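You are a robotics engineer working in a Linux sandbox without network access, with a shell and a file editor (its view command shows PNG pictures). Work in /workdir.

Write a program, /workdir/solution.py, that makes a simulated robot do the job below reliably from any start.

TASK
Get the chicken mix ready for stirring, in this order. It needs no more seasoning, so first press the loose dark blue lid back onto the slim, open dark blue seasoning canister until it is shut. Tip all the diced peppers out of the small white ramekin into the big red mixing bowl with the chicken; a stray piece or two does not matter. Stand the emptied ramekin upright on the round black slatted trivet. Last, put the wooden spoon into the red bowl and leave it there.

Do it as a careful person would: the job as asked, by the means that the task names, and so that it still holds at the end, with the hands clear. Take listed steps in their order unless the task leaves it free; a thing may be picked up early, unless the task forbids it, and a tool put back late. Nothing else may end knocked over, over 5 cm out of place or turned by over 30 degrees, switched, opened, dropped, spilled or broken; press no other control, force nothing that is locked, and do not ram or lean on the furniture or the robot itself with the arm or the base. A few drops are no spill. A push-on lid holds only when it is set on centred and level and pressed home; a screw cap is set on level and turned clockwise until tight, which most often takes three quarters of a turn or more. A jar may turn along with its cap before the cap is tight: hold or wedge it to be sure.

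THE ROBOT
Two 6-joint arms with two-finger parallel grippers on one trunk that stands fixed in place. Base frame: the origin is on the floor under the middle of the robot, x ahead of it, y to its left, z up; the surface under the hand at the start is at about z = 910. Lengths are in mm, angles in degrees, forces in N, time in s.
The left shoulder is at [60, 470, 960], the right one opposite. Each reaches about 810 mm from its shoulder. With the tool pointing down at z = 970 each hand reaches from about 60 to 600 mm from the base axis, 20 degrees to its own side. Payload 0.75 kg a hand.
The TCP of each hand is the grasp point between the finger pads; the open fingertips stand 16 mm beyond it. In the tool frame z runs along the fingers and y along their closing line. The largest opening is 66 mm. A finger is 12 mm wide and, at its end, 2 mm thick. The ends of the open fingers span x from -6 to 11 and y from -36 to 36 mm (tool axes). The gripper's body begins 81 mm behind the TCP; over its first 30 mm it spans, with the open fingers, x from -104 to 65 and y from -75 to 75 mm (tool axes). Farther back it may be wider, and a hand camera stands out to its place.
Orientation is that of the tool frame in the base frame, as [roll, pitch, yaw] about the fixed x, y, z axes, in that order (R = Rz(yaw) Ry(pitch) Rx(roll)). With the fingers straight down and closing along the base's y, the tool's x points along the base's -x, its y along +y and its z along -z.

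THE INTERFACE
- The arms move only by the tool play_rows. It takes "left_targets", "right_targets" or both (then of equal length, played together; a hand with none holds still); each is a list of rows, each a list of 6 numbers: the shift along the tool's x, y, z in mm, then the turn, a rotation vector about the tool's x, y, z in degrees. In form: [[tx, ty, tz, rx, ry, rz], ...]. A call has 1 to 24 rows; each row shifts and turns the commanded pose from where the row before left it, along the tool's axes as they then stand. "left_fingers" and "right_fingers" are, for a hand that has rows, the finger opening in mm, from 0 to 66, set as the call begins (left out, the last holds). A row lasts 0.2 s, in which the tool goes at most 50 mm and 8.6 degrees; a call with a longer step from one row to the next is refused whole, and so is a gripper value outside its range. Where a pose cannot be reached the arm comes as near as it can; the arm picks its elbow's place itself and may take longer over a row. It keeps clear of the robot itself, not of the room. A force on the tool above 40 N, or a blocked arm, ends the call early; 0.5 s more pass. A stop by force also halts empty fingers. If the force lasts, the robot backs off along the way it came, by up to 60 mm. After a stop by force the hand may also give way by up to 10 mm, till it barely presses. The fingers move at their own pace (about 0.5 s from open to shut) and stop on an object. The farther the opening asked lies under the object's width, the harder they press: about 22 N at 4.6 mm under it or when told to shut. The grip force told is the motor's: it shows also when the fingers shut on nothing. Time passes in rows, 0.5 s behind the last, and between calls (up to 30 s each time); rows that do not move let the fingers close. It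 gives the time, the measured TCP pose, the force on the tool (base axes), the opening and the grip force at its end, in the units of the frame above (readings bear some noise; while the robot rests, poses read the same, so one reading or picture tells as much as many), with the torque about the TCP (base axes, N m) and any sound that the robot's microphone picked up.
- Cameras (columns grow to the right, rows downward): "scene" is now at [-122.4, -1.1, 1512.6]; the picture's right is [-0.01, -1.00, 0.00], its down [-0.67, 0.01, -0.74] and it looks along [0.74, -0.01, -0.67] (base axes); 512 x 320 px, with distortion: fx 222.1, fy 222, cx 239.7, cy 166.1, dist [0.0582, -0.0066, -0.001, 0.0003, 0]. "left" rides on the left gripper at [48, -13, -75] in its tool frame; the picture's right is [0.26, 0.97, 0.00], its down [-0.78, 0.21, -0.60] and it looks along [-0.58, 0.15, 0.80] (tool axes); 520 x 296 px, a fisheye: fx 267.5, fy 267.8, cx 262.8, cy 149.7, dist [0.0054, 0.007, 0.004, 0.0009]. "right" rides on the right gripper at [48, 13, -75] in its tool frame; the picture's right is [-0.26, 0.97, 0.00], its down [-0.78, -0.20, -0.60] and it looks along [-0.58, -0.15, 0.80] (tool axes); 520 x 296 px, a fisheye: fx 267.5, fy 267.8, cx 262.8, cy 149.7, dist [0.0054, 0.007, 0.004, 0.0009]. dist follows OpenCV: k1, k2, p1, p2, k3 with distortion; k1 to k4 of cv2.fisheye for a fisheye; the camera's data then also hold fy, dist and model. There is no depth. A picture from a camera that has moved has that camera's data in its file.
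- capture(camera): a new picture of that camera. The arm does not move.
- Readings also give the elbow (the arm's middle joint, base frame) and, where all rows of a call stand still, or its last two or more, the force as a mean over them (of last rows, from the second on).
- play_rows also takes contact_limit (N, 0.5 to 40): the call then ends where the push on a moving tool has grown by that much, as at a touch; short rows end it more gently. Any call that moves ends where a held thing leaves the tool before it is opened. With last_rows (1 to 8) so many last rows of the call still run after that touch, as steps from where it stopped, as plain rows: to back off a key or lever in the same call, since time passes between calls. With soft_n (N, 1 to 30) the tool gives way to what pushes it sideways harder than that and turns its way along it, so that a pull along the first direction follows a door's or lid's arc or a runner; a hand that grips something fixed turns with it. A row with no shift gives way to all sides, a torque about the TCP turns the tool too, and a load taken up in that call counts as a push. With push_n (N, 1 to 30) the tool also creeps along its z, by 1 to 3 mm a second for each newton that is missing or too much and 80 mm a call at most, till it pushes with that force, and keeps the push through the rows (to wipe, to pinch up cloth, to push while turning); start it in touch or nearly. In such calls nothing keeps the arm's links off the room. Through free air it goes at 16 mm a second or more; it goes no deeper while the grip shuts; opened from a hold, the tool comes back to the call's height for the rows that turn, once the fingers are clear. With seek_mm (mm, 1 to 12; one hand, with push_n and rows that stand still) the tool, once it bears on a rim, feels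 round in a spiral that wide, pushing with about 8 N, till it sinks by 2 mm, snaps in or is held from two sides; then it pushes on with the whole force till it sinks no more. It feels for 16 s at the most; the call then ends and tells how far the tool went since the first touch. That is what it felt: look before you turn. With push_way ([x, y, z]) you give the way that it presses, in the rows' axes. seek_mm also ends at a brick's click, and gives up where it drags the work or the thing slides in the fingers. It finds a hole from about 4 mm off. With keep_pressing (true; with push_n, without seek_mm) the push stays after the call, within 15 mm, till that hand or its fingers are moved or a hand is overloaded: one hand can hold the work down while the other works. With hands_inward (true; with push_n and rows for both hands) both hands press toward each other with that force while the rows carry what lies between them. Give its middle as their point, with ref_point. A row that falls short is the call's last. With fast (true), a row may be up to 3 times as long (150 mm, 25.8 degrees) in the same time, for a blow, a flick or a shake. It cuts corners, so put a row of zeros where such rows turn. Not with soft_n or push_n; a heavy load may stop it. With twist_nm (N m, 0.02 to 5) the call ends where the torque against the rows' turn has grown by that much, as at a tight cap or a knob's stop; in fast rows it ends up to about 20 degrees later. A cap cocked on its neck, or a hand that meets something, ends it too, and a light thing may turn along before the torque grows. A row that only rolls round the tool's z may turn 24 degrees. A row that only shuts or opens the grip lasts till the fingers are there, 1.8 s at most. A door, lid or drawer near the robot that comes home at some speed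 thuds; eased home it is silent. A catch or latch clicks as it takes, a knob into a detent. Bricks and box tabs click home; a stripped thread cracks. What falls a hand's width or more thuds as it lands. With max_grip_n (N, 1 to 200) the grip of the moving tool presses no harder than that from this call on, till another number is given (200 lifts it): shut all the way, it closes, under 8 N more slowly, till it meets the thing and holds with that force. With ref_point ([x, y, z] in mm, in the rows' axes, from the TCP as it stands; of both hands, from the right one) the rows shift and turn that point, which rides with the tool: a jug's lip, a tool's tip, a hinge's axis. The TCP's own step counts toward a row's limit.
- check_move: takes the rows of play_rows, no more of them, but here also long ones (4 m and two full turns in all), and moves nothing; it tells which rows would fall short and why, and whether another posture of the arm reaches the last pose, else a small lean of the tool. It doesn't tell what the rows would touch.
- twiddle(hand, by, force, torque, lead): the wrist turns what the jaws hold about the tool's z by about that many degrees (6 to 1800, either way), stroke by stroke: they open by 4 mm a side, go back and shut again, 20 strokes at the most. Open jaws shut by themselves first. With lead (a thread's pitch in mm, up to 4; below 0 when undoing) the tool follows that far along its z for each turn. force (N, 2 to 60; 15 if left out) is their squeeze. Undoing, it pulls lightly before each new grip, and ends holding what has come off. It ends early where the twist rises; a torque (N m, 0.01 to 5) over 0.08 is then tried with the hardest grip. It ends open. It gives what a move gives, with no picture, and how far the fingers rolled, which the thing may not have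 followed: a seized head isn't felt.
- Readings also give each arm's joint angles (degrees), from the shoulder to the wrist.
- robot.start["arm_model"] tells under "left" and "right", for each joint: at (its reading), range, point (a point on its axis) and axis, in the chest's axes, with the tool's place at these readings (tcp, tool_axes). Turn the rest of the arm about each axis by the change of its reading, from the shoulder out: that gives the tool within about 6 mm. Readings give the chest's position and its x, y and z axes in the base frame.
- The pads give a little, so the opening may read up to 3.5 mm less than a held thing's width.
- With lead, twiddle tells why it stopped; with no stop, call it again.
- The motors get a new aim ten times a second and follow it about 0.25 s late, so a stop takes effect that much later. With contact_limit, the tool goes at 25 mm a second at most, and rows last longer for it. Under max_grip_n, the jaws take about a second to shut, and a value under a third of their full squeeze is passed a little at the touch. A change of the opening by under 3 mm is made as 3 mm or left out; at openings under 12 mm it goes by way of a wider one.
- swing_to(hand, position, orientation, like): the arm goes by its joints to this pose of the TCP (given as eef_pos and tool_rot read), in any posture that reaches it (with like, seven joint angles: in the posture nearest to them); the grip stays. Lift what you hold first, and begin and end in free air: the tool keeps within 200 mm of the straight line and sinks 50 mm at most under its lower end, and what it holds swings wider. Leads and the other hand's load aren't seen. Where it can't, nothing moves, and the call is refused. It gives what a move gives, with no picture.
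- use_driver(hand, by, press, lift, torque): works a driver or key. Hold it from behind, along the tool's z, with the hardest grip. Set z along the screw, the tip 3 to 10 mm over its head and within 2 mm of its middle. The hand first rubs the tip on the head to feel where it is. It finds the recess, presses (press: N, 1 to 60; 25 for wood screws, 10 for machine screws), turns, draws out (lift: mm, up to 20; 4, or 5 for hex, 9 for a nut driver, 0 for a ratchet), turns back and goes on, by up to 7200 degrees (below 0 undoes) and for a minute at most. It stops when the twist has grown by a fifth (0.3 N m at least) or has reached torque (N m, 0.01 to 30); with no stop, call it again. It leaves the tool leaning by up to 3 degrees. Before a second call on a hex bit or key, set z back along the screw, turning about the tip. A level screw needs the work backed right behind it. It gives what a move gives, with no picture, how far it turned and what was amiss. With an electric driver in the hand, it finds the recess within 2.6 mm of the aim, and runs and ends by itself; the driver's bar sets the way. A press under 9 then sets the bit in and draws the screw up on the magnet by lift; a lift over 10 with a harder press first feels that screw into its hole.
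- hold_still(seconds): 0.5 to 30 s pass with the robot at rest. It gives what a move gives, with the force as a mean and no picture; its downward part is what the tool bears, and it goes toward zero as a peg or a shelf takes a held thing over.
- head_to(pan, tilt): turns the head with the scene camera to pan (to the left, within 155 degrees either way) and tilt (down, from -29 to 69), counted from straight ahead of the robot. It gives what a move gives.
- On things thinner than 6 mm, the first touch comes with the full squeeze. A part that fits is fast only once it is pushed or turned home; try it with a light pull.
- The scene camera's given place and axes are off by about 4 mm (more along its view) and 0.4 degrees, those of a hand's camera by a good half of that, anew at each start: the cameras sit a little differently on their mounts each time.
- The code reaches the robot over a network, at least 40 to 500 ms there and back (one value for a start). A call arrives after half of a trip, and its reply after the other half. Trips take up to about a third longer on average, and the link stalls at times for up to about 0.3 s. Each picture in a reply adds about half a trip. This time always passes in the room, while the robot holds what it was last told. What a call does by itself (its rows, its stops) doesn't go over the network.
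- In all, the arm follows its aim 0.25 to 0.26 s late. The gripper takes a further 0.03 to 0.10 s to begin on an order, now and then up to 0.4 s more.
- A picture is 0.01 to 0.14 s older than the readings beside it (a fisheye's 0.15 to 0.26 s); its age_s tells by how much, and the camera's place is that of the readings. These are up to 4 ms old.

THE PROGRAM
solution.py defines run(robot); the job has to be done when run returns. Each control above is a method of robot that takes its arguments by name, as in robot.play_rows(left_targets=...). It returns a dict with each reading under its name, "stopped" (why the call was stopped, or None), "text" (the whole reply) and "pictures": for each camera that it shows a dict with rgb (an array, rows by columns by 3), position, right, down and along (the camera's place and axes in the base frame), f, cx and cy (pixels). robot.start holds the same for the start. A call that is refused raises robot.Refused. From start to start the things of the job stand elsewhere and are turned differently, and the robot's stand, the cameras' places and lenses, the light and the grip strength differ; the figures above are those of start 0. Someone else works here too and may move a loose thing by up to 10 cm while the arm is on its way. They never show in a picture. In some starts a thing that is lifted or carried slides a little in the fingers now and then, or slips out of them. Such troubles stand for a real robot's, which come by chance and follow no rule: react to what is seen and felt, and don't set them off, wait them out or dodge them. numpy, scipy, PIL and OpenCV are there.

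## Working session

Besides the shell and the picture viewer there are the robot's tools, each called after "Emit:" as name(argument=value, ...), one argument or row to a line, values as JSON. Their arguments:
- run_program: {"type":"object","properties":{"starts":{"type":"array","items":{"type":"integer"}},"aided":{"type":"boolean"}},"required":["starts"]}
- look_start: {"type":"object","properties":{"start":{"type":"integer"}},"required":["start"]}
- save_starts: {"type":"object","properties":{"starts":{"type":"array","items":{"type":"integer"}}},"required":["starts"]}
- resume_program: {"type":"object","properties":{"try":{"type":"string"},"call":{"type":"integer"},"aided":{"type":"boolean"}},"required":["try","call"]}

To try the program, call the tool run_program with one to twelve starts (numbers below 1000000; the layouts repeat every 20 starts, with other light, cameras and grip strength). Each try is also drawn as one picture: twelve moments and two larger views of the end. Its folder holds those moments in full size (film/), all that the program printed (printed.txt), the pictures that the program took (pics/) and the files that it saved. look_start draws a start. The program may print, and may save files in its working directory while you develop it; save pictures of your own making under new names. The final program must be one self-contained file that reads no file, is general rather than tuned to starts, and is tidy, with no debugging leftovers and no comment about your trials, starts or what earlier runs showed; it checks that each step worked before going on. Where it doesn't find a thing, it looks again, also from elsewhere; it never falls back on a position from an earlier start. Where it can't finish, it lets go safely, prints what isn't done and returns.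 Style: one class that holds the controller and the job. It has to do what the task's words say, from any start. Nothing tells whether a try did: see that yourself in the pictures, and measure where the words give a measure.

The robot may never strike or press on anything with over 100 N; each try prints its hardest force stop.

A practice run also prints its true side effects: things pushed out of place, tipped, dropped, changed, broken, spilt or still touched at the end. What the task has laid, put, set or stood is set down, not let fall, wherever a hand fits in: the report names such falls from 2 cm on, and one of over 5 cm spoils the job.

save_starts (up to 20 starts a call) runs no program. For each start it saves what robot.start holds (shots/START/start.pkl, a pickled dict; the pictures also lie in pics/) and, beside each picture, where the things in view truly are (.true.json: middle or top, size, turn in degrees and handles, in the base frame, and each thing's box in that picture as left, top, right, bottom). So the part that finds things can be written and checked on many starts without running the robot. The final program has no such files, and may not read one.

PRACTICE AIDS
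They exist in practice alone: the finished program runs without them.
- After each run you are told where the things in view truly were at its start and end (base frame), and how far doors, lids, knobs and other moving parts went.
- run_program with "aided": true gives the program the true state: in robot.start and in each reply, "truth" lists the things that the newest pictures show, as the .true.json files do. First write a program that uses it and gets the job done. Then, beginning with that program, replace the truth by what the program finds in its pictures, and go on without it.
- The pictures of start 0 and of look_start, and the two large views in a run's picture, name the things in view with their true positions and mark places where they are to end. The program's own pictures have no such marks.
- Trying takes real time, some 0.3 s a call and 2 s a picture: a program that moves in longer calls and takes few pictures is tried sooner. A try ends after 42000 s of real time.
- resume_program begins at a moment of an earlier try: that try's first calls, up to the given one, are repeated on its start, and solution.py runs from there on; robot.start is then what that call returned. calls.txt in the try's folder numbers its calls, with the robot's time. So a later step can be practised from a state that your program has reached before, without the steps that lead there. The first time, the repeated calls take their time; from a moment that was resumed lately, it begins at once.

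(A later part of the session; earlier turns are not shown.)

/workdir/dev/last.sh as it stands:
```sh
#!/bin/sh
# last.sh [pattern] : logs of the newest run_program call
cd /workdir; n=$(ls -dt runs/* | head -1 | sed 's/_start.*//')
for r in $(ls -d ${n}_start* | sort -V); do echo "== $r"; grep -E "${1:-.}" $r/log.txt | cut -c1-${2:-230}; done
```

```bash
cd /workdir; dev/last.sh 'POUR|peppers|load|Error|PRINT|STOP|TEXT|lower' 200
```

```text
== runs/082_start10
 load v5 ramekin [  0.7 -43.9   2.2] tilt [5.6 5.4] at [355.1 192.6 972.4] w 6.2 g 20.4 match 0.98/2 | true ramekin [352.0, 191.0, 944.0] tilt 8 yaw -86.0 
POUR 97
 load v8 ramekin [  0.3 -44.1   2.6] tilt [7.4 4.8] at [ 369.4   -3.3 1105.1] w 6.2 g 20.1 match 1.00/1 | true ramekin [366.0, -3.0, 1078.0] tilt 9 yaw -96.0 
 load v9 ramekin [  0.6 -45.3   9.3] tilt [ 3.4 25.3] at [ 372.4   -8.2 1100. ] w 4.7 g 19.8 match 1.00/10 | true ramekin [371.0, -18.0, 1075.0] tilt 26 yaw -103.0 
 peppers 0.781
POUR 120
 load v11 ramekin [  0.5 -45.4   9.8] tilt [ 3.1 25.3] at [ 385.8  -27.6 1114.3] w 4.7 g 20.0 match 0.97/1 | true ramekin [384.0, -38.0, 1090.0] tilt 26 yaw -102.0 
 load v12 ramekin [  3.  -43.5   6.5] tilt [-4.2 27.6] at [ 383.8  -29.4 1117.2] w 3.5 g 20.0 match 0.97/2 | true ramekin [387.0, -40.0, 1092.0] tilt 31 yaw -102.0 
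 peppers 0.000
 load v13 ramekin [  2.9 -43.5   7.8] tilt [-5.5 27.2] at [ 383.9  -29.9 1116.3] w 3.5 g 20.5 match 1.00/1 | true ramekin [387.0, -40.0, 1092.0] tilt 31 yaw -102.0 
 load v16 ramekin [  0.3 -42.8  19.1] tilt [11.5  0.8] at [342.2 356.9 998.3] w 3.9 g 19.8 match 1.00/4 | true ramekin [337.0, 358.0, 966.0] tilt 11 yaw -99.0 
 lower 7 calls, end [ 0.1 -3.2  4.8] 16/-0.7/3 12/-1.0/6 8/-0.6/6 5/0.1/9 2/2.9/18 -1/5.7/20 5/0.1/2
== runs/082_start17
 load v5 ramekin [ 2.  44.8  3.8] tilt [-4.4 -4.6] at [407.6 144.4 971.4] w 7.0 g 32.7 match 1.00/1 | true ramekin [410.0, 147.0, 944.0] tilt 7 yaw -90.0 
POUR 97
 load v8 ramekin [ 1.8 44.9  5.6] tilt [-9.5 -4.2] at [ 393.6  -31.2 1101.8] w 6.5 g 33.3 match 1.00/1 | true ramekin [399.0, -31.0, 1074.0] tilt 10 yaw -106.0 
 load v9 ramekin [ 4.8 45.2  4.9] tilt [-9.3  2.6] at [ 398.1  -32.2 1106.2] w 5.7 g 32.4 match 1.00/2 | true ramekin [403.0, -34.0, 1080.0] tilt 11 yaw -104.0 
 peppers 0.800
POUR 120
 load v11 ramekin [ 4.7 45.3  5.3] tilt [-9.1  2.5] at [ 395.5  -31.  1106.7] w 5.7 g 32.8 match 1.00/1 | true ramekin [400.0, -33.0, 1080.0] tilt 11 yaw -105.0 
 load v12 ramekin [ 5.  44.8  4.2] tilt [-11.2   4.7] at [ 395.8  -30.  1110.8] w 5.7 g 33.3 match 1.00/1 | true ramekin [401.0, -34.0, 1084.0] tilt 13 yaw -104.0 
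 peppers 0.000
 load v13 ramekin [ 5.1 44.7  3.9] tilt [-11.2   4.5] at [ 395.6  -29.8 1111.1] w 5.5 g 33.3 match 1.00/1 | true ramekin [402.0, -33.0, 1084.0] tilt 13 yaw -104.0 
 load v16 ramekin [ 5.  44.9  4.7] tilt [ 0.5 -0.3] at [ 390.   306.  1008.3] w 5.5 g 33.3 match 0.96/1 | true ramekin [390.0, 304.0, 980.0] tilt 0 yaw -58.0 
 lower 8 calls, end [ 0.5  0.6 -0.2] 16/-1.7/4 12/-1.5/5 8/-2.1/6 5/0.2/0 2/-1.4/7 -1/1.4/12 -4/4.2/14 -0/0.1/3
== runs/082_start22
 load v5 ramekin [  2.  -43.9   0.6] tilt [1.6 4.7] at [349.  288.6 974.5] w 7.0 g 33.3 match 1.00/2 | true ramekin [353.0, 289.0, 947.0] tilt 6 yaw -85.0 
POUR 97
 load v8 ramekin [  2.1 -44.    0.2] tilt [0.7 5. ] at [ 376.1   69.4 1105.1] w 7.0 g 32.3 match 1.00/1 | true ramekin [379.0, 72.0, 1080.0] tilt 5 yaw -76.0 
 load v9 ramekin [  2.6 -44.    0.1] tilt [-0.6  4.8] at [ 376.4   69.1 1108.9] w 6.8 g 32.8 match 1.00/1 | true ramekin [380.0, 72.0, 1083.0] tilt 5 yaw -76.0 
 peppers 0.379
POUR 120
 load v11 ramekin [  2.5 -44.1   0.4] tilt [1.  4.6] at [ 395.4   46.9 1106.9] w 6.8 g 33.1 match 1.00/1 | true ramekin [398.0, 50.0, 1082.0] tilt 5 yaw -91.0 
 load v12 ramekin [  2.6 -44.1   0.1] tilt [0.2 5.5] at [ 395.9   47.  1108. ] w 6.7 g 32.5 match 1.00/1 | true ramekin [399.0, 49.0, 1083.0] tilt 5 yaw -92.0 
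 peppers 0.000
 load v13 ramekin [  2.6 -44.1   0.3] tilt [0.1 5.2] at [ 395.2   46.4 1107. ] w 6.7 g 32.8 match 1.00/1 | true ramekin [398.0, 48.0, 1082.0] tilt 5 yaw -92.0 
 load v16 ramekin [  2.4 -44.1   0.2] tilt [-0.   0.5] at [ 337.6  460.  1010.8] w 6.7 g 32.8 match 1.00/1 | true ramekin [342.0, 462.0, 982.0] tilt 1 yaw -61.0 
 lower 9 calls, end [1.3 0.7 0.4] 16/-0.6/6 12/-0.1/6 9/-0.2/6 6/-0.5/7 3/-0.2/7 -0/0.5/8 -3/3.3/11 -6/6.2/15 0/0.2/-7
== runs/082_start74
 load v5 ramekin [  0.3 -44.6   5.3] tilt [5.2 3.4] at [355.  144.1 971. ] w 5.6 g 19.8 match 0.97/3 | true ramekin [353.0, 142.0, 944.0] tilt 8 yaw -87.0 
POUR 97
 load v8 ramekin [ -2.  -44.7   7. ] tilt [8.8 5.8] at [ 350.9  -24.  1102. ] w 5.9 g 20.6 match 0.97/1 | true ramekin [347.0, -27.0, 1076.0] tilt 12 yaw -93.0 
 load v9 ramekin [  1.6 -44.6   4.3] tilt [ 2.9 10.7] at [ 353.7  -24.  1107.5] w 4.5 g 20.0 match 0.86/90 | true ramekin [354.0, -30.0, 1080.0] tilt 11 yaw -96.0 
 peppers 0.565
POUR 120
 load v11 ramekin [  1.5 -44.6   4.2] tilt [ 3.2 11.1] at [ 352.6  -24.1 1110.4] w 4.5 g 20.2 match 0.86/90 | true ramekin [353.0, -31.0, 1083.0] tilt 11 yaw -96.0 
 load v12 ramekin [  3.2 -44.8   4.7] tilt [ 0.4 15.5] at [ 354.2  -26.9 1110.7] w 3.8 g 20.1 match 0.72/90 | true ramekin [356.0, -36.0, 1084.0] tilt 15 yaw -100.0 
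 peppers 0.000
 load v13 ramekin [  2.9 -44.7   4.4] tilt [ 0.5 16.4] at [ 353.5  -26.4 1111. ] w 3.8 g 20.4 match 0.78/90 | true ramekin [355.0, -36.0, 1084.0] tilt 15 yaw -100.0 
 load v16 ramekin [  3.3 -44.8   6.4] tilt [-0.7 -2.4] at [ 340.   309.6 1007.3] w 3.8 g 20.3 match 0.83/90 | true ramekin [341.0, 309.0, 979.0] tilt 1 yaw -100.0 
 lower 9 calls, end [ 1.2 -0.2 -1.7] 16/-1.0/5 12/-1.3/6 8/-0.8/4 5/-1.7/6 2/-1.0/6 -1/0.0/8 -4/2.4/13 -7/5.5/20 -2/0.1/1
== runs/082_start1001
 load v5 ramekin [  1.1 -44.1   2.7] tilt [5.1 4.6] at [347.3 187.9 972.5] w 6.1 g 27.7 match 1.00/2 | true ramekin [352.0, 190.0, 945.0] tilt 8 yaw -86.0 
POUR 97
 load v8 ramekin [  1.6 -44.4   3.7] tilt [4.7 7.1] at [ 364.5   -8.5 1103.8] w 5.4 g 28.1 match 1.00/1 | true ramekin [372.0, -7.0, 1075.0] tilt 9 yaw -96.0 
 load v9 ramekin [  4.5 -45.1  -4.2] tilt [-9.7 13.9] at [ 364.6   -4.1 1112.5] w 3.5 g 28.3 match 0.72/90 | true ramekin [381.0, -26.0, 1079.0] tilt 46 yaw -105.0 
 peppers 0.877
POUR 120
 load v11 ramekin [  9.6 -47.5   0.6] tilt [ 0.2 -1.9] at [ 384.7  -38.3 1111.4] w 3.5 g 28.1 match 0.66/90 | true ramekin [397.0, -54.0, 1077.0] tilt 45 yaw -105.0 
 load v12 ramekin [  7.2 -44.6  -4.1] tilt [-2.4  6.4] at [ 381.   -33.5 1113.3] w 3.5 g 27.7 match 0.64/90 | true ramekin [398.0, -55.0, 1079.0] tilt 50 yaw -108.0 
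 peppers 0.275
POUR 130
 load v14 ramekin [  8.1 -44.7  -6.7] tilt [-3.4  6.4] at [ 381.1  -29.5 1107.9] w 3.5 g 28.7 match 0.73/90 | true ramekin [399.0, -52.0, 1071.0] tilt 50 yaw -108.0 
 load v15 ramekin [  6.4 -45.2  -6.8] tilt [4.7 6. ] at [ 380.5  -28.2 1108.7] w 3.5 g 28.1 match 0.76/90 | true ramekin [399.0, -53.0, 1075.0] tilt 53 yaw -110.0 
 peppers 0.110
PRINT could not tip: peppers are still in the ramekin
PRINT could not tip: the ramekin is not where it was
 load v22 ramekin [  5.6 -44.4   0.9] tilt [-0.2  2.8] at [351.6 144.2 980. ] w 5.4 g 28.0 match 1.00/1 | true ramekin [359.0, 148.0, 952.0] tilt 4 yaw -110.0 
   STOP 96 play_rows stopped in row 5 (left hand): the held thing left the tool; the commanded pose is now the 
PRINT could not tip: stopped in row 5 (left hand): the held thing left the tool; the commanded pose is now the measured one
 load v27 ramekin [  3.5 -44.    0.4] tilt [2.3 2.3] at [317.9 132.7 980.2] w 5.4 g 27.7 match 1.00/1 | true ramekin [324.0, 135.0, 952.0] tilt 4 yaw -165.0 
POUR 97
 load v30 ramekin [  3.4 -44.    0.5] tilt [2.8 2.2] at [ 362.7   -3.4 1106.4] w 5.4 g 28.3 match 1.00/1 | true ramekin [371.0, 1.0, 1078.0] tilt 4 yaw -169.0 
 load v31 ramekin [  3.2 -44.1   1.1] tilt [2.6 4.1] at [ 364.    -3.8 1105.5] w 5.1 g 28.4 match 1.00/1 | true ramekin [373.0, 0.0, 1077.0] tilt 6 yaw -170.0 
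 peppers 0.000
 load v32 ramekin [  3.  -44.    0.7] tilt [2.7 4.8] at [ 363.5   -3.2 1105.8] w 5.1 g 28.1 match 1.00/1 | true ramekin [372.0, 0.0, 1077.0] tilt 6 yaw -170.0 
 load v35 ramekin [  2.8 -44.1   0.6] tilt [1.1 0.1] at [ 334.3  356.3 1009.4] w 5.1 g 28.1 match 1.00/1 | true ramekin [338.0, 361.0, 981.0] tilt 1 yaw -170.0 
 lower 8 calls, end [ 0.1  0.1 -0.5] 16/0.5/2 12/-1.4/4 8/-0.6/3 5/-0.1/-0 2/-1.7/5 -1/1.0/3 -4/3.8/15 -1/-0.0/2
```

```bash
cd /workdir/dev; ls; wc -l p*.py; cat mk.sh
```

```text
cal.pkl
core.py
dbg.py
downs.pkl
e1.py
e10.py
e11.py
e12.py
e13.py
e14.py
e15.py
e16.py
e17.py
e18.py
e19.py
e2.py
e20.py
e21.py
e3.py
e4.py
e5.py
e6.py
e7.py
e8.py
e9.py
ed.py
f.sh
g.sh
geo.py
kin.py
last.sh
m.png
mk.sh
mont.py
off.py
old
p0_head.py
p1_arm.py
p2_see.py
p3_job.py
p9_run.py
plot.py
t16.py
t8.py
t_all.py
t_brass.py
t_cal.py
t_cal2.py
t_can.py
t_can2.py
t_cres.py
t_cres2.py
t_deep.py
t_edge.py
t_edge2.py
t_false.py
t_false2.py
t_far.py
t_held.py
t_heldlid.py
t_inb.py
t_inb2.py
t_k.py
t_lag.py
t_lid.py
t_lid2.py
t_pep.py
t_plan.py
t_pour.py
t_raw.py
t_raw2.py
t_rel.py
t_roll.py
t_s5.py
t_show.py
t_sides.py
t_spoon.py
t_spot.py
t_sw.py
t_triv.py
t_wall.py
t_weak.py
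  115 p0_head.py
  266 p1_arm.py
  215 p2_see.py
  676 p3_job.py
    2 p9_run.py
   11 plot.py
 1285 total
#!/bin/sh
# mk.sh [dbg [experiment]] : builds ../solution.py
cd /workdir/dev
if [ -z "$1" ]; then cat p0_head.py p1_arm.py p2_see.py p3_job.py p9_run.py > ../solution.py
else cat p0_head.py p1_arm.py p2_see.py p3_job.py dbg.py $2 > ../solution.py; fi
python3 -m py_compile ../solution.py && rm -rf ../__pycache__
```

```bash
cd /workdir/dev; cat p0_head.py p1_arm.py
```

```text
"""Gets the chicken mix ready for stirring: lid on the canister, peppers into the bowl,
ramekin onto the trivet, spoon into the bowl. Lengths are in mm, angles in degrees."""
from contextlib import suppress
from itertools import product
from types import SimpleNamespace

import cv2
import numpy as np
from scipy.ndimage import gaussian_filter1d, map_coordinates
from scipy.spatial.transform import Rotation

X, Y, Z = np.eye(3)
WORKTOP = 910.0
STAND = 835.0  # the top of the robot's own stand, in front of the worktop
CLEAR_HEIGHT = 1120.0
MIDDLE = np.array([300.0, 0.0, WORKTOP])  # of the part of the worktop that is searched

# The arm: its easy reach from shoulder to wrist, beyond which the joints' friction reads as a large force;
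# and how far each joint stays behind its command, by friction and, for each 100 mm of leverage,
# by the arm's weight and the friction that this adds.
TOOL_LENGTH = 200.0
REACH = 545.0
FRICTION = np.array([0.18, 0.32, 0.40, 0.17, 0.20, 0.15])
SAG = np.array([0.0, 0.25, 0.13, 0.4, 0.3, 0.0])
LOADED_FRICTION = np.array([0.0, 0.16, 0.0, 0.0, 0.0, 0.0])
OFFSET_SPREAD = np.array([2.0, 1.5, 1.5, 3.5, 2.0, 2.0])  # how far the joints may be from their readings
STIFFNESS = np.array([0.75, 4.6, 4.0, 0.18, 0.65, 0.18])  # N m for each degree

# The hand, in tool axes: the point about which a pinched thing swings, the middle of the fingertips,
# their corners on the camera's side and the other, and its body.
PINCH = np.array([2.6, 0.0, 8.0])
TIP = np.array([2.6, 0.0, 18.2])
HEEL = np.array([7.3, 0.0, 18.2])
TOE = np.array([-2.1, 0.0, 18.2])
BODY = np.array([(x, y, z) for z in (-81, -111) for x, y in
                 [*product((-28, 28), (-75, -38, 38, 75)), *product((-104, -60, 0, 65), (-28, 28))]]
                + [*product((-35, 35), (-35, 35), (-150, -200)), *product((-20, 30), (-55, 55), (-45,))], float)
FINGERS = np.array([*product((5,), (-38, 38), (15, -15))], float)

# Radius and height of the round things.
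SIZE = {"lid": (34.7, 7.0), "canister": (32.6, 110.0), "ramekin": (49.0, 58.0), "bowl": (137.5, 112.0), "trivet": (90.0, 18.0)}


def turn(axis, degrees=1.0):
    return Rotation.from_rotvec(np.asarray(axis, float) * degrees, degrees=True).as_matrix()


def turn_between(a, b):
    """The rotation vector, in base axes, that takes orientation a to b."""
    return Rotation.from_matrix(b @ a.T).as_rotvec(degrees=True)


def between(poses, step, swing):
    """The poses after the first, with more put in so that none is farther than a step and a swing from the last."""
    for (pos, rot), (to_pos, to_rot) in zip(poses, poses[1:]):
        spin = turn_between(rot, to_rot)
        count = int(max(1, np.ceil(np.linalg.norm(to_pos - pos) / step), np.ceil(np.linalg.norm(spin) / swing)))
        for part in np.arange(1, count + 1) / count:
            yield pos + part * (to_pos - pos), turn(spin, part) @ rot


def unit(v):
    return v / (np.linalg.norm(v, axis=-1, keepdims=True) + 1e-12)


def heading_of(v):
    return np.degrees(np.arctan2(v[1], v[0]))


def flat(heading):
    return turn(Z, heading)[:, 0]


def leaning(heading, lean=0.0, roll=0.0):
    """Fingers raised from straight down towards the heading; unrolled, the camera is behind and under them."""
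    return turn(Z, heading) @ turn(Y, -lean) @ np.diag([-1.0, 1.0, -1.0]) @ turn(Z, roll)


def circle(radius, height, degrees):
    a = np.radians(degrees)
    return np.stack([radius * np.cos(a), radius * np.sin(a), height + 0 * a], 1)


def rings(height, *radii):
    return np.vstack([circle(r, height, np.arange(11.0 * k, 360, 22.5)) for k, r in enumerate(radii)])


def ramp(value, low, high):
    return np.clip((value - low) / (high - low), 0.0, 1.0)


# How each thing looks: colours that are expected, or not, at points about its foot, and the least score
# that counts as found. Round things have x towards the camera; the spoon's handle runs from its head along -x.
HANDLE = np.outer(np.linspace(-55, -250, 16), X)
RAISED = HANDLE[:12] @ turn(Y, 18.0).T + 62 * Z
LABEL = np.array([*product((28,), (-16, 0, 16), range(10, 100, 12))], float)
FLANKS = np.array([*product((0,), (-48, -40, 40, 48), range(15, 90, 12))], float)
LOOKS = {
    "lid": (0.5, [("blue", rings(7, 15, 31)), ("not blue", rings(3, 39, 46)), ("not dark", rings(0, 48, 56))]),
    "canister": (0.45, [("wood", rings(110, 15, 29)), ("not wood", rings(110, 37, 43)), ("not blue", rings(110, 44)),
                       ("some blue", LABEL), ("not pale", LABEL), ("not red", LABEL), ("not blue", FLANKS)]),
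    "lidded canister": (0.3, [("blue", rings(113, 15, 30)), ("not blue", circle(41, 113, np.arange(70, 291, 10))),
                              ("some blue", LABEL), ("not pale", LABEL), ("not red", LABEL), ("not blue", FLANKS)]),
    "ramekin": (0.28, [("pepper", rings(50, 18, 35)), ("some green", rings(48, 10, 20, 30)), ("not pepper", rings(58, 47, 54))]),
    "bowl": (0.35, [("red", rings(112, 128, 134)), ("not red", rings(112, 142, 152))]),
    "trivet": (0.65, [("dark", rings(18, 30, 60, 85)), ("not dark", rings(14, 98, 108))]),
    "ramekin on the trivet": (0.5, [("dark", circle(82, 18, np.arange(-130, 131, 10))), ("not dark", rings(14, 98, 108)),
                                    ("not dark", rings(55, 8, 20))]),
    "spoon": (0.28, [("wood", rings(15, 8, 19)), ("not wood", rings(15, 48, 58)), ("wood", rings(15, 20) * (1.8, 1, 1)),
                    ("wood", HANDLE + 10 * Z), ("not wood", np.vstack([HANDLE + (0, side, 10) for side in (-22, 22)]))]),
    "spoon in the bowl": (0.3, [("wood", rings(62, 8)), ("wood", rings(62, 17)), *(("wood", part) for part in np.split(RAISED, 3)),
                                ("not wood", np.vstack([RAISED + side * Y for side in (-16, 16)]))]),
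}


class Cook:
    """Moves the arms, finds the things and does the job. A step that goes wrong raises RuntimeError."""

    def __init__(self, robot):
        self.robot = robot
        self.now = dict(robot.start)
        self.at, self.axes, self.surveyed, self.edge = {}, {}, {}, 0.0
        self.snapped = self.tipped = False
        self.arm = {hand: self.read_arm(hand) for hand in ("left", "right")}

    # ---------------------------------------------------------------- the arms

    def read_arm(self, hand):
        """An arm's geometry and state. 'aim' is its commanded pose; 'offsets' are how far its joints are from their readings."""
        model = self.robot.start["arm_model"][hand]
        chest = np.array(self.now["chest position"])
        used = [j for j, (low, high) in enumerate(model["range"]) if high > low]
        points = np.array(model["point"])[used] + chest
        return SimpleNamespace(
            used=used, at=np.array(model["at"])[used], limits=np.array(model["range"])[used],
            points=points, axes=unit(np.array(model["axis"])[used]), shoulder=points[1],
            tcp=np.array(model["tcp"]) + chest, tool=Rotation.from_matrix(np.array(model["tool_axes"]).T).as_matrix(),
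            home=self.reading(hand), aim=self.reading(hand), offsets=np.zeros(6), sightings=[], load=None,
            camera=self.find_camera(hand, self.robot.start["pictures"][hand]))

    def reading(self, hand):
        rot = Rotation.from_euler("xyz", self.now[hand + "_tool_rot"], degrees=True).as_matrix()
        return np.array(self.now[hand + "_eef_pos"], float), rot

    def joints(self, hand):
        """The true joint angles, worked out from the tool's reading, which is finer than their own."""
        arm = self.arm[hand]
        return self.inverse(hand, *self.reading(hand), np.array(self.now[hand + "_joint angles"])[arm.used]) + arm.offsets

    def pose(self, hand):
        return self.forward(hand, self.joints(hand))[:2]

    def command(self, hand, q):
        """The pose that the robot reads, and is told, when its joints truly are at q."""
        return self.forward(hand, q - self.arm[hand].offsets)[:2]

    def calibrate(self, hand, point, normal, place, doubts):
        """Fits the joints' offsets anew, adding that a point and a normal, seen in tool axes, are at 'place' and upright."""
        arm = self.arm[hand]
        arm.sightings.append((self.joints(hand) - arm.offsets, point, normal, place, np.array(doubts)))
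        for _ in range(4):
            rows, misses = [np.diag(1 / OFFSET_SPREAD)], [-arm.offsets / OFFSET_SPREAD]
            for q, point, normal, place, doubts in arm.sightings:
                pos, rot, jacobian = self.forward(hand, q + arm.offsets)
                slopes = np.vstack([jacobian[:3] + np.radians(np.cross(jacobian[3:].T, rot @ point)).T,
                                    np.cross(jacobian[3:].T, rot @ normal).T[:2]])
                miss = np.r_[place - pos - rot @ point, -np.degrees(rot @ normal)[:2]]
                trust = 1 / np.hypot(doubts, 0.4 * miss)
                rows.append(slopes * trust[:, None])
                misses.append(miss * trust)
            arm.offsets = arm.offsets + np.linalg.lstsq(np.vstack(rows), np.concatenate(misses), rcond=None)[0]

    def forward(self, hand, q):
        """The tool's place, axes and Jacobian at these joint angles."""
        arm = self.arm[hand]
        steps = Rotation.from_rotvec(arm.axes * (q - arm.at)[:, None], degrees=True).as_matrix()
        rot, shift, axes, points = np.eye(3), np.zeros(3), [], []
        for step, axis, point in zip(steps, arm.axes, arm.points):
            axes.append(rot @ axis)
            points.append(rot @ point + shift)
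            shift = shift + rot @ (point - step @ point)
            rot = rot @ step
        pos, axes = rot @ arm.tcp + shift, np.array(axes)
        return pos, rot @ arm.tool, np.vstack([np.radians(np.cross(axes, pos - points)).T, axes.T])

    def inverse(self, hand, pos, rot, q):
        """The joint angles for a pose that are reached by going on from q."""
        for _ in range(40):
            p, r, jacobian = self.forward(hand, q)
            miss = np.r_[pos - p, turn_between(r, rot)]
            step = np.linalg.solve(jacobian.T @ jacobian + 1e-4 * np.eye(6), jacobian.T @ miss)
            q = q + step * min(1.0, 15.0 / (np.abs(step).max() + 1e-9))
            if np.abs(step).max() < 2e-3:
                break
        return q

    def postures(self, hand, pos, rot):
        """The joint angles for a pose, with the wrist bent one way and the other."""
        q = self.inverse(hand, pos, rot, np.array([heading_of(self.wrist(hand, pos, rot)), 0, 110, 0, 45, 0.0]))
        both = [q, q * (1, 1, 1, 1, -1, 1) + (0, 0, 0, 180, 0, 180)]
        return sorted(((q + 180) % 360 - 180 for q in both), key=lambda q: -q[4])

    def wrist(self, hand, pos, rot):
        return pos - TOOL_LENGTH * rot[:, 2] - self.arm[hand].shoulder

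    def bearing(self, hand, pos):
        return heading_of(pos - self.arm[hand].shoulder)

    def clearance(self, pos, rot):
        """The least gap between the hand and the worktop or the things on it; fingers that are at work don't count."""
        points = pos + np.vstack([BODY, FINGERS]) @ rot.T
        least = (points[:, 2] - np.where(points[:, 0] > self.edge - 20, WORKTOP, STAND))[:len(BODY)].min()
        held = [arm.load.name for arm in self.arm.values() if arm.load]
        for name in {"canister", "ramekin", "bowl", "trivet"}.intersection(self.at).difference(held):
            radius, height = SIZE[name]
            outside, over = np.hypot(*(points - self.at[name]).T[:2]) - radius, points[:, 2] - WORKTOP - height
            gaps = np.maximum(outside, over)
            if name == "bowl":
                gaps = np.maximum(gaps, np.minimum(-outside - 20, over + 30))
            at_work = held or np.hypot(*(pos - self.at[name])[:2]) < radius + 10
            least = min(least, gaps[:len(BODY) if at_work else None].min())
        return least

    def ways(self, hand, options, start=None):
        """Of the options (cost, choice, poses), those whose poses the arm can take in turn, the best first.

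        Yields the whole cost, the choice and the joint angles at its first pose; with 'start' these follow on from those."""
        ranked = []
        for cost, choice, poses in options:
            spans = [np.linalg.norm(self.wrist(hand, *pose)) for pose in poses]
            if 170 < min(spans) and max(spans) < REACH + 50:
                gap = min(self.clearance(*pose) for pose in poses)
                strain = max(max(spans) - REACH + 15, 0) ** 2 / 30 + max(220 - min(spans), 0) + 2 * max(20 - gap, 0)
                ranked += [(cost + strain, choice, poses)] * int(gap > 3)
        for cost, choice, poses in sorted(ranked, key=lambda option: option[0]):
            approach = [self.above(hand, *poses[0])] if start is None else []
            for q in self.postures(hand, *poses[0]) if start is None else [start]:
                if self.can_follow(hand, q, approach + poses):
                    yield cost, choice, q

    def can_follow(self, hand, q, poses):
        """Whether the joints get through the poses from q, within their limits and with the wrist never straight."""
        low, high = (self.arm[hand].limits + (6, -6)).T
        bent = np.sign(q[4])
        for pose in between([self.forward(hand, q)[:2], *poses], 150.0, 25.0):
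            q = self.inverse(hand, *pose, q)
            if not ((low < q).all() and (q < high).all() and q[4] * bent > 15):
                return False
        return True

    def choose(self, hand, options, start=None):
        for _, choice, q in self.ways(hand, options, start):
            return choice, q
        raise RuntimeError("the %s hand has no way to get there" % hand)

    def choose_grip(self, hand, options, uses):
        """Like choose, counting in the best of the ways on from each grip, which uses(grip) gives."""
        least, best = np.inf, None
        for cost, grip, q in self.ways(hand, options):
            if cost > least - 15:
                break
            cost += next(self.ways(hand, uses(grip), q), (np.inf,))[0]
            if cost < least:
                least, best = cost, (grip, q)
        if not best:
            raise RuntimeError("the %s hand has no grip that would serve" % hand)
        return best

    # ---------------------------------------------------------------- moves

    def call(self, name, **args):
        try:
            reply = getattr(self.robot, name)(**args)
        except self.robot.Refused as refusal:
            raise RuntimeError("%s was refused: %s" % (name, refusal)) from refusal
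        self.now.update(reply)
        self.snapped = self.snapped or "snap" in reply["text"]
        return reply

    def play(self, hand, aims, fingers=None, rest=0, **options):
        """Leads the commanded pose through the aims."""
        arm = self.arm[hand]
        path = [arm.aim, *between([arm.aim, *aims], 48.0, 8.4)]
        rows = [np.r_[rot.T @ (to_pos - pos), rot.T @ turn_between(rot, to_rot)].tolist()
                for (pos, rot), (to_pos, to_rot) in zip(path, path[1:])] + [[0.0] * 6] * rest
        if fingers is not None:
            options[hand + "_fingers"] = float(fingers)
        for first in range(0, len(rows), 24):
            stopped = self.call("play_rows", **{hand + "_targets": rows[first:first + 24]}, **options)["stopped"]
            if stopped:
                arm.aim = self.reading(hand)
                raise RuntimeError(stopped)
        arm.aim = path[-1]

    def lag(self, hand, q):
        """How far each joint sags, and how far its command must lead it before it moves."""
        _, rot, jacobian = self.forward(hand, q)
        lever = (np.degrees(jacobian[2]) - 120 * np.cross(jacobian[3:].T, rot[:, 2])[:, 2]) / 100
        return SAG * lever, FRICTION + LOADED_FRICTION * np.abs(lever)

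    def move(self, hand, *poses, step=30.0, swing=6.0, **options):
        """Takes the tool through the poses in straight lines, with commands that make up for the joints' lag."""
        q, aims = self.joints(hand), []
        for pos, rot in between([self.pose(hand), *poses], step, swing):
            before, q = q, self.inverse(hand, pos, rot, q)
            sag, friction = self.lag(hand, q)
            aims.append(self.command(hand, q + sag + friction * np.clip((q - before) / 0.03, -1, 1)))
        self.play(hand, aims, **options)

    def settle(self, hand, pos, rot, within=0.8, tries=3, **options):
        """Moves to a pose, then nudges the joints that are still off until the tool is that near."""
        self.move(hand, (pos, rot), **options)
        arm, goal = self.arm[hand], self.inverse(hand, pos, rot, self.joints(hand))
        sag, friction = self.lag(hand, goal)
        lever = np.linalg.norm(self.forward(hand, goal)[2][:3], axis=0) + 0.8
        last = np.full(6, np.inf)
        for _ in range(tries):
            p, r = self.pose(hand)
            if np.linalg.norm(p - pos) < within and np.linalg.norm(turn_between(r, rot)) < 0.7:
                break
            q = self.joints(hand)
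            lead = self.inverse(hand, *arm.aim, goal) + arm.offsets - q - sag
            way = np.sign(goal - q)
            stuck = (np.abs(q - last) < 0.03) & (lead * way > 0)
            push = np.minimum(np.maximum(lead * way, 0.7 * friction) + 0.05 * stuck, friction + 0.6)
            lagging = np.abs(goal - q) * lever > 0.45 * within
            last = q
            self.play(hand, [self.command(hand, goal + sag + np.where(lagging, way * push, 0.5 * lead))])

    def press(self, hand, pos, rot, *forces):
        """With the tool touching at this pose, bends the joints so that it pushes straight down with each force in turn."""
        q = self.inverse(hand, pos, rot, self.joints(hand))
        sag, friction = self.lag(hand, q)
        bend = -np.degrees(self.forward(hand, q)[2][2]) / 1000 / STIFFNESS
        self.play(hand, [self.command(hand, q + sag + force * bend + friction * np.clip(50 * bend, -1, 1)) for force in forces])

    def lower(self, hand, pos, rot, doubt=8.0):
        """Goes down to about this pose until the hand, or what it holds, is borne; then takes the push off."""
        self.move(hand, (pos + (doubt + 4) * Z, rot), step=12)
        self.move(hand, (pos + doubt * Z, rot), step=2)
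        pos, free = self.pose(hand)
        for down in np.arange(3.0, 2 * doubt + 6, 3.0):
            self.move(hand, (pos - down * Z, free), step=2)
            if self.pose(hand)[0][2] > pos[2] - down + 3.5:
                break
        self.move(hand, self.pose(hand))

    def grip(self, hand, opening):
        self.play(hand, [], fingers=opening, rest=4)

    def above(self, hand, pos, rot, height=CLEAR_HEIGHT):
        """The pose raised to a height, and drawn in towards the shoulder if the arm is too short for that."""
        pos = np.array([pos[0], pos[1], max(pos[2], height)])
        wrist = self.wrist(hand, pos, rot)
        too_far = np.hypot(*wrist[:2]) - np.sqrt(REACH ** 2 - wrist[2] ** 2)
        return pos - max(too_far, 0.0) * unit(wrist * (1, 1, 0)), rot

    def rise(self, hand, height=CLEAR_HEIGHT, **options):
        pos, rot = self.pose(hand)
        self.move(hand, *(self.above(hand, pos, rot, z) for z in np.linspace(pos[2], height, 4)[1:]), **options)

    def travel(self, hand, pos, rot, q, fingers=None):
        """Takes the empty hand over everything to a pose, in the posture of the joint angles q."""
        arm = self.arm[hand]
        if self.pose(hand)[0][2] < CLEAR_HEIGHT - 15:
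            self.rise(hand)
        q = self.inverse(hand, *self.above(hand, pos, rot), q)
        high, like = self.command(hand, q), np.zeros(7)
        like[arm.used] = q - arm.offsets
        angles = Rotation.from_matrix(high[1]).as_euler("xyz", degrees=True)
        stopped = self.call("swing_to", hand=hand, position=high[0].tolist(), orientation=angles.tolist(), like=like.tolist())["stopped"]
        arm.aim = self.reading(hand) if stopped else high
        if stopped:
            raise RuntimeError(stopped)
        self.move(hand, (pos, rot), fingers=fingers)

    def park(self, hand):
        arm = self.arm[hand]
        if np.linalg.norm(self.pose(hand)[0] - arm.home[0]) > 30:
            self.travel(hand, *arm.home, arm.at, fingers=66)
```

```bash
cd /workdir/dev; cat p2_see.py
```

```text
    # ---------------------------------------------------------------- pictures

    @staticmethod
    def axes_of(picture):
        return Rotation.from_matrix(np.array([picture[k] for k in ("right", "down", "along")]).T).as_matrix()

    @staticmethod
    def view_of(picture, pos, rot):
        """The picture with the worktop's grey made white, and its camera; 'free' marks what may be used."""
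        rgb = picture["rgb"].astype(np.float32)
        light = rgb.mean(2)
        grey = np.ptp(rgb, axis=2) <= np.maximum(0.3 * light, 8)
        low, high = np.percentile(light[grey], [60, 92])
        white = np.median(rgb[grey & (light >= low) & (light <= high)], axis=0) + 1e-3
        return SimpleNamespace(
            rgb=rgb / white, pos=pos, rot=rot, focus=np.array([picture["f"], picture["fy"]]),
            centre=np.array([picture["cx"], picture["cy"]]), dist=picture["dist"],
            on_hand=picture["model"] == "fisheye", free=np.ones(light.shape, np.float32), shades={})

    def camera_pose(self, hand):
        (pos, rot), (offset, axes) = self.pose(hand), self.arm[hand].camera
        return pos + rot @ offset, rot @ axes

    def look(self, camera):
        self.call("hold_still", seconds=0.5)  # a picture is older than its readings, so the robot must have come to rest
        picture = self.call("capture", camera=camera)["pictures"][camera]
        if camera == "scene":
            return self.view_of(picture, np.array(picture["position"]), self.axes_of(picture))
        view, (pos, rot) = self.view_of(picture, *self.camera_pose(camera)), self.pose(camera)
        blade = [(9, -1, 17.5), (-2.5, -1, 17.5), (9, 3.5, 17.5), (-28, 5.5, -54), (20, 23, -36), (22, 3, -36), (-15, 26, -60)]
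        knuckle = [(20, 4, -32), (20, 30, -32), (30, 5, -44), (30, 30, -44), (30, 5, -60), (30, 32, -60), (-28, 5.5, -60), (-20, 40, -70)]
        for side, corners in product((-1, 1), (blade, knuckle)):
            corners = (corners + self.now[camera + "_width"] / 2 * Y) * (1, side, 1)
            self.hide(view, pos + corners @ rot.T)
        return view

    def hide(self, view, corners):
        """Leaves out the part of a view that a convex body covers."""
        points = np.concatenate([(corners[:, None] * t + corners * (1 - t)).reshape(-1, 3) for t in (0.25, 0.5)])
        hull = cv2.convexHull(self.project(view, points).round().astype(np.int32))
        cv2.fillConvexPoly(view.free, hull, 0.0)
        cv2.polylines(view.free, [hull], True, 0.0, 4)

    @staticmethod
    def project(view, points):
        x, y, z = np.moveaxis((points - view.pos) @ view.rot, -1, 0)
        if view.on_hand:
            r = np.hypot(x, y) + 1e-9
            angle = np.arctan2(r, z)
            gain = angle * np.polyval([*view.dist[::-1], 1.0], np.minimum(angle, 1.3) ** 2) / r
            x, y = x * gain, y * gain
        else:
            k1, k2, p1, p2, k3 = view.dist
            x, y = np.array([x, y]) / np.maximum(z, 1e-6)
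            r2 = np.minimum(x * x + y * y, 3.0)
            gain = np.polyval([k3, k2, k1, 1.0], r2) + np.clip(2 * p1 * y + 2 * p2 * x, -0.1, 0.1)
            x, y = x * gain + p2 * r2, y * gain + p1 * r2
        return np.stack([x, y], -1) * view.focus + view.centre

    @staticmethod
    def sample(image, pixels, outside="nearest"):
        return map_coordinates(image, [pixels[..., 1], pixels[..., 0]], order=1, mode=outside)

    @staticmethod
    def shade(view, name):
        """How much each pixel is of a colour, from 0 to 1; 'darkness', 'warmth' and 'coolness' are for finding edges."""
        if not view.shades:
            r, g, b = np.moveaxis(cv2.GaussianBlur(view.rgb, (0, 0), 0.6), 2, 0)
            light = (r + g + b) / 3
            view.shades = {"darkness": -light, "warmth": r + g - 2 * b, "coolness": 2 * b - r - g}
            r, g, b = np.array([r, g, b]) / (light + 0.04)
            view.shades.update(
                red=ramp(r - g, 0.3, 0.7) * ramp(g - b, 0.3, 0.1),
                blue=ramp(b - r, 0.08, 0.22) * ramp(light, 0.95, 0.7),
                wood=ramp(r - b, 0.15, 0.36) * ramp(r - g, 0.0, 0.09) * ramp(g - b, 0.04, 0.14),
                green=ramp(g - np.maximum(r, b), -0.04, 0.12) * ramp(g - b, 0.2, 0.4),
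                pepper=ramp(np.maximum(r, g) - b, 0.2, 0.5),
                pale=ramp(light, 0.6, 0.85) * ramp(np.ptp([r, g, b], axis=0), 0.2, 0.1),
                dark=ramp(light, 0.72, 0.5) * ramp(np.ptp([r, g, b], axis=0), 0.4, 0.25))
        return view.shades[name]

    def likeness(self, view, looks, places, yaws):
        """How well each of the places, turned by its yaw from the way to the camera, has the colours of a thing."""
        score = 1.0
        yaws = np.radians(heading_of((view.pos - places).T) + yaws)[:, None]
        cos, sin = np.cos(yaws), np.sin(yaws)
        for words, points in looks:
            x, y, z = points.T
            pixels = self.project(view, places[:, None] + np.stack([cos * x - sin * y, sin * x + cos * y, z + 0 * cos], -1))
            seen = self.sample(view.free, pixels, "constant")
            shade = self.sample(self.shade(view, words.split()[-1]), pixels)
            hidden = np.maximum(0.4 * len(points) - seen.sum(1), 0.0)
            share = (shade * seen).sum(1) / (seen.sum(1) + hidden)
            if words.startswith("not"):
                share = 1 - share
            elif words.startswith("some"):
                share = np.minimum(0.2 + 3 * share + hidden / (0.4 * len(points)), 1.0)
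            score = score * share
        return score

    def spot(self, view, name, near, reach):
        """The place within reach of 'near' that looks most like the thing, or None."""
        least, looks = LOOKS[name]
        steps = np.arange(-reach, reach + 1, 7.0)
        places = near + np.array([*product(steps, steps, (0,))])
        pixels = self.project(view, places + looks[0][1][0, 2] * Z)
        places = places[(np.abs(pixels - view.centre) < 1.2 * view.centre).all(1) & (places[:, 0] > 150)]
        if not len(places):
            return None
        places = places[np.argsort(-self.likeness(view, looks[:2], places, 0.0))[:200]]
        turns = np.arange(0, 360, 3.0) if "spoon" in name else np.zeros(1)
        places, yaws = np.repeat(places, len(turns), 0), np.tile(turns, len(places))
        # A hand's camera is not quite where it is read, so for it the distance is searched as well.
        five = range(-2, 3)
        around = np.array([*product(five, five, five if view.on_hand else (0,), five if "spoon" in name else (0,))])
        for step in (3.0, 1.5, 0.75):
            best = self.likeness(view, looks, places, yaws).argmax()
            places = places[best] + step * (around[:, :3] * (1, 1, 0) + around[:, 2:3] * 0.015 * (places[best] - view.pos))
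            yaws = yaws[best] + 0.4 * step * around[:, 3]
        scores = self.likeness(view, looks, places, yaws)
        top = scores >= 0.98 * scores.max()
        pos = places[top].mean(0)
        found = SimpleNamespace(pos=pos, rot=turn(Z, heading_of(view.pos - pos) + yaws[top].mean()), score=scores.max())
        return found if found.score > least * (0.6 if view.on_hand else 1.0) else None

    def fit(self, view, outline, pos, rot, spread, reaches=(10, 5, 3, 2)):
        """Shifts and turns an outline onto the edges in a view.

        outline(eye) gives (shade, points, tangents) for each edge, across which that shade falls off.
        'spread' tells how far the pose may be off; 'reaches' are the pixels searched in each round."""
        x, spread = np.zeros(6), np.array(spread, float)

        def place(x, points):
            return self.project(view, pos + x[:3] + points @ (turn(x[3:]) @ rot).T)

        for reach in reaches:
            steps = np.arange(-reach - 1, reach + 1.01, 0.25)
            parts = []
            for shade, points, tangents in outline((turn(x[3:]) @ rot).T @ (view.pos - pos - x[:3])):
                at = place(x, points)
                out = unit(place(x, points + 0.3 * tangents) - at) @ [[0, 1], [-1, 0]]
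                lines = at[:, None] + out[:, None] * steps[:, None]
                fall = -4 * gaussian_filter1d(self.sample(self.shade(view, shade), lines), 2.0, order=1, mode="nearest")
                fall *= self.sample(view.free, lines, "constant") > 0.9
                best = (fall * np.exp(-0.5 * (steps / reach) ** 2)).argmax(1)
                for _ in range(3):
                    best = np.clip(best, 1, len(steps) - 2)
                    before, peak, after = (fall[np.arange(len(best)), best + k] for k in (-1, 0, 1))
                    shift = steps[best] + 0.25 * np.clip((after - before) / (2 * (2 * peak - before - after) + 1e-9), -1, 1)
                    best = best + (after > peak) - (before > peak)
                seen = self.sample(view.free, at, "constant") > 0.9
                strong = seen & (peak > 0.015) & (before > 0) & (after > 0)
                parts.append((points, at + out * shift[:, None], out, strong * np.minimum(peak / 0.05, 1.0), seen))
            points, edges, normals, weights, seen = (np.concatenate(part) for part in zip(*parts))
            scale = 0.2 * reach
            for _ in range(6):
                at = place(x, points)
                miss = ((edges - at) * normals).sum(1)
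                slopes = np.stack([((place(x + 0.01 * d, points) - at) * normals).sum(1) / 0.01 for d in np.eye(6)], 1)
                trust = weights / (1 + (miss / scale) ** 2) ** 2 / (1.5 * scale) ** 2
                x += np.linalg.solve(slopes.T @ (slopes * trust[:, None]) + np.diag(spread ** -2),
                                     slopes.T @ (trust * miss) - x / spread ** 2)
        hits = (np.abs(miss) < 0.8) & (weights > 0)
        return SimpleNamespace(pos=pos + x[:3], rot=turn(x[3:]) @ rot, match=hits.sum() / max(seen.sum(), 0.3 * len(seen)))

    @staticmethod
    def arc(shade, radius, height, degrees):
        return shade, circle(radius, height, degrees), circle(1.0, 0.0, degrees + 90)

    @staticmethod
    def line(shade, a, b, count, trim):
        return shade, a + np.outer(np.linspace(trim, 1 - trim, count), b - a), np.tile(unit(b - a), (count, 1))

    def outline(self, name, eye):
        """The edges that a thing shows to an eye, about the middle of its rim (of the spoon: of its head)."""
        around = np.arange(-180, 180, 3.0)
        if name == "spoon":
            side = unit(np.cross(eye, X))
            neck, end = -50 * X, -248 * X
            oval = np.array([41.0, 24.5, 1.0])
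            head = around[np.abs(around) < 160]
            return [("warmth", circle(1, 6, head) * oval, unit(circle(1, 0, head + 90) * oval)),
                    self.line("warmth", neck + 5.3 * side, end + 6.4 * side, 50, 0.01),
                    self.line("warmth", end - 6.4 * side, neck - 5.3 * side, 50, 0.01)]
        if name == "ramekin":
            return [self.arc("darkness", 44.2, 0.0, around)]
        radius = SIZE[name][0]
        facing = np.degrees(np.arccos(min(radius / np.hypot(eye[0], eye[1]), 1.0)))
        near = heading_of(eye) + around[np.abs(around) < facing - 10]
        far = heading_of(eye) + around[np.abs(around) >= facing]
        if name == "canister":
            return [self.arc("warmth", radius, -4.3, near[::2]), self.arc("warmth", radius - 0.2, 0.0, far),
                    self.arc("darkness", radius - 1.8, -0.5, around)]
        # The lid's upper edge is rounded, and a held lid is seen nearly edge on or from beneath.
        _, points, tangents = self.arc("darkness", radius - 1.5, -1.5, far if eye[2] > 0 else near)
        tangents = tangents if eye[2] > 0 else -tangents
        _, lower, along = self.arc("darkness", radius, -7.0, near if eye[2] > -7 else far)
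        left, right = circle(radius, 0.0, heading_of(eye) + np.array([-facing, facing]))
        sides = [self.line("darkness", right - 7 * Z, right - Z, 5, 0.2), self.line("darkness", left - Z, left - 7 * Z, 5, 0.2)]
        return [("darkness", points + 1.5 * unit(np.cross(points - eye, tangents)), tangents),
                ("darkness", lower, along if eye[2] > -7 else -along)] + sides * int(facing > 50)

    def find_camera(self, hand, picture):
        """Where a hand's camera really sits on the tool, from the fingers in its picture."""
        pos, rot = self.reading(hand)
        view = self.view_of(picture, rot.T @ (picture["position"] - pos), rot.T @ self.axes_of(picture))
        finger = [(14.72, 15.56, -15), (8.18, 2.52, 16.74), (8.18, 0, 16.74), (-1.38, -0.06, 16.59), (-18.08, 4.5, -30)]
        edges = []
        for side in (-1, 1):
            corners = (finger + self.now[hand + "_width"] / 2 * Y) * (1, side, 1)
            for a, b, count, trim in ((0, 1, 16, 0.1), (2, 3, 8, 0.2), (3, 4, 16, 0.08)):
                edges.append(self.line("darkness", *corners[[a, b][::side]], count, trim))
        tool = self.fit(view, lambda eye: edges, np.zeros(3), np.eye(3), [2.5, 2.5, 3, 0.2, 0.2, 0.2], (16, 10, 5, 3, 2))
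        return tool.rot.T @ (view.pos - tool.pos), tool.rot.T @ view.rot
```

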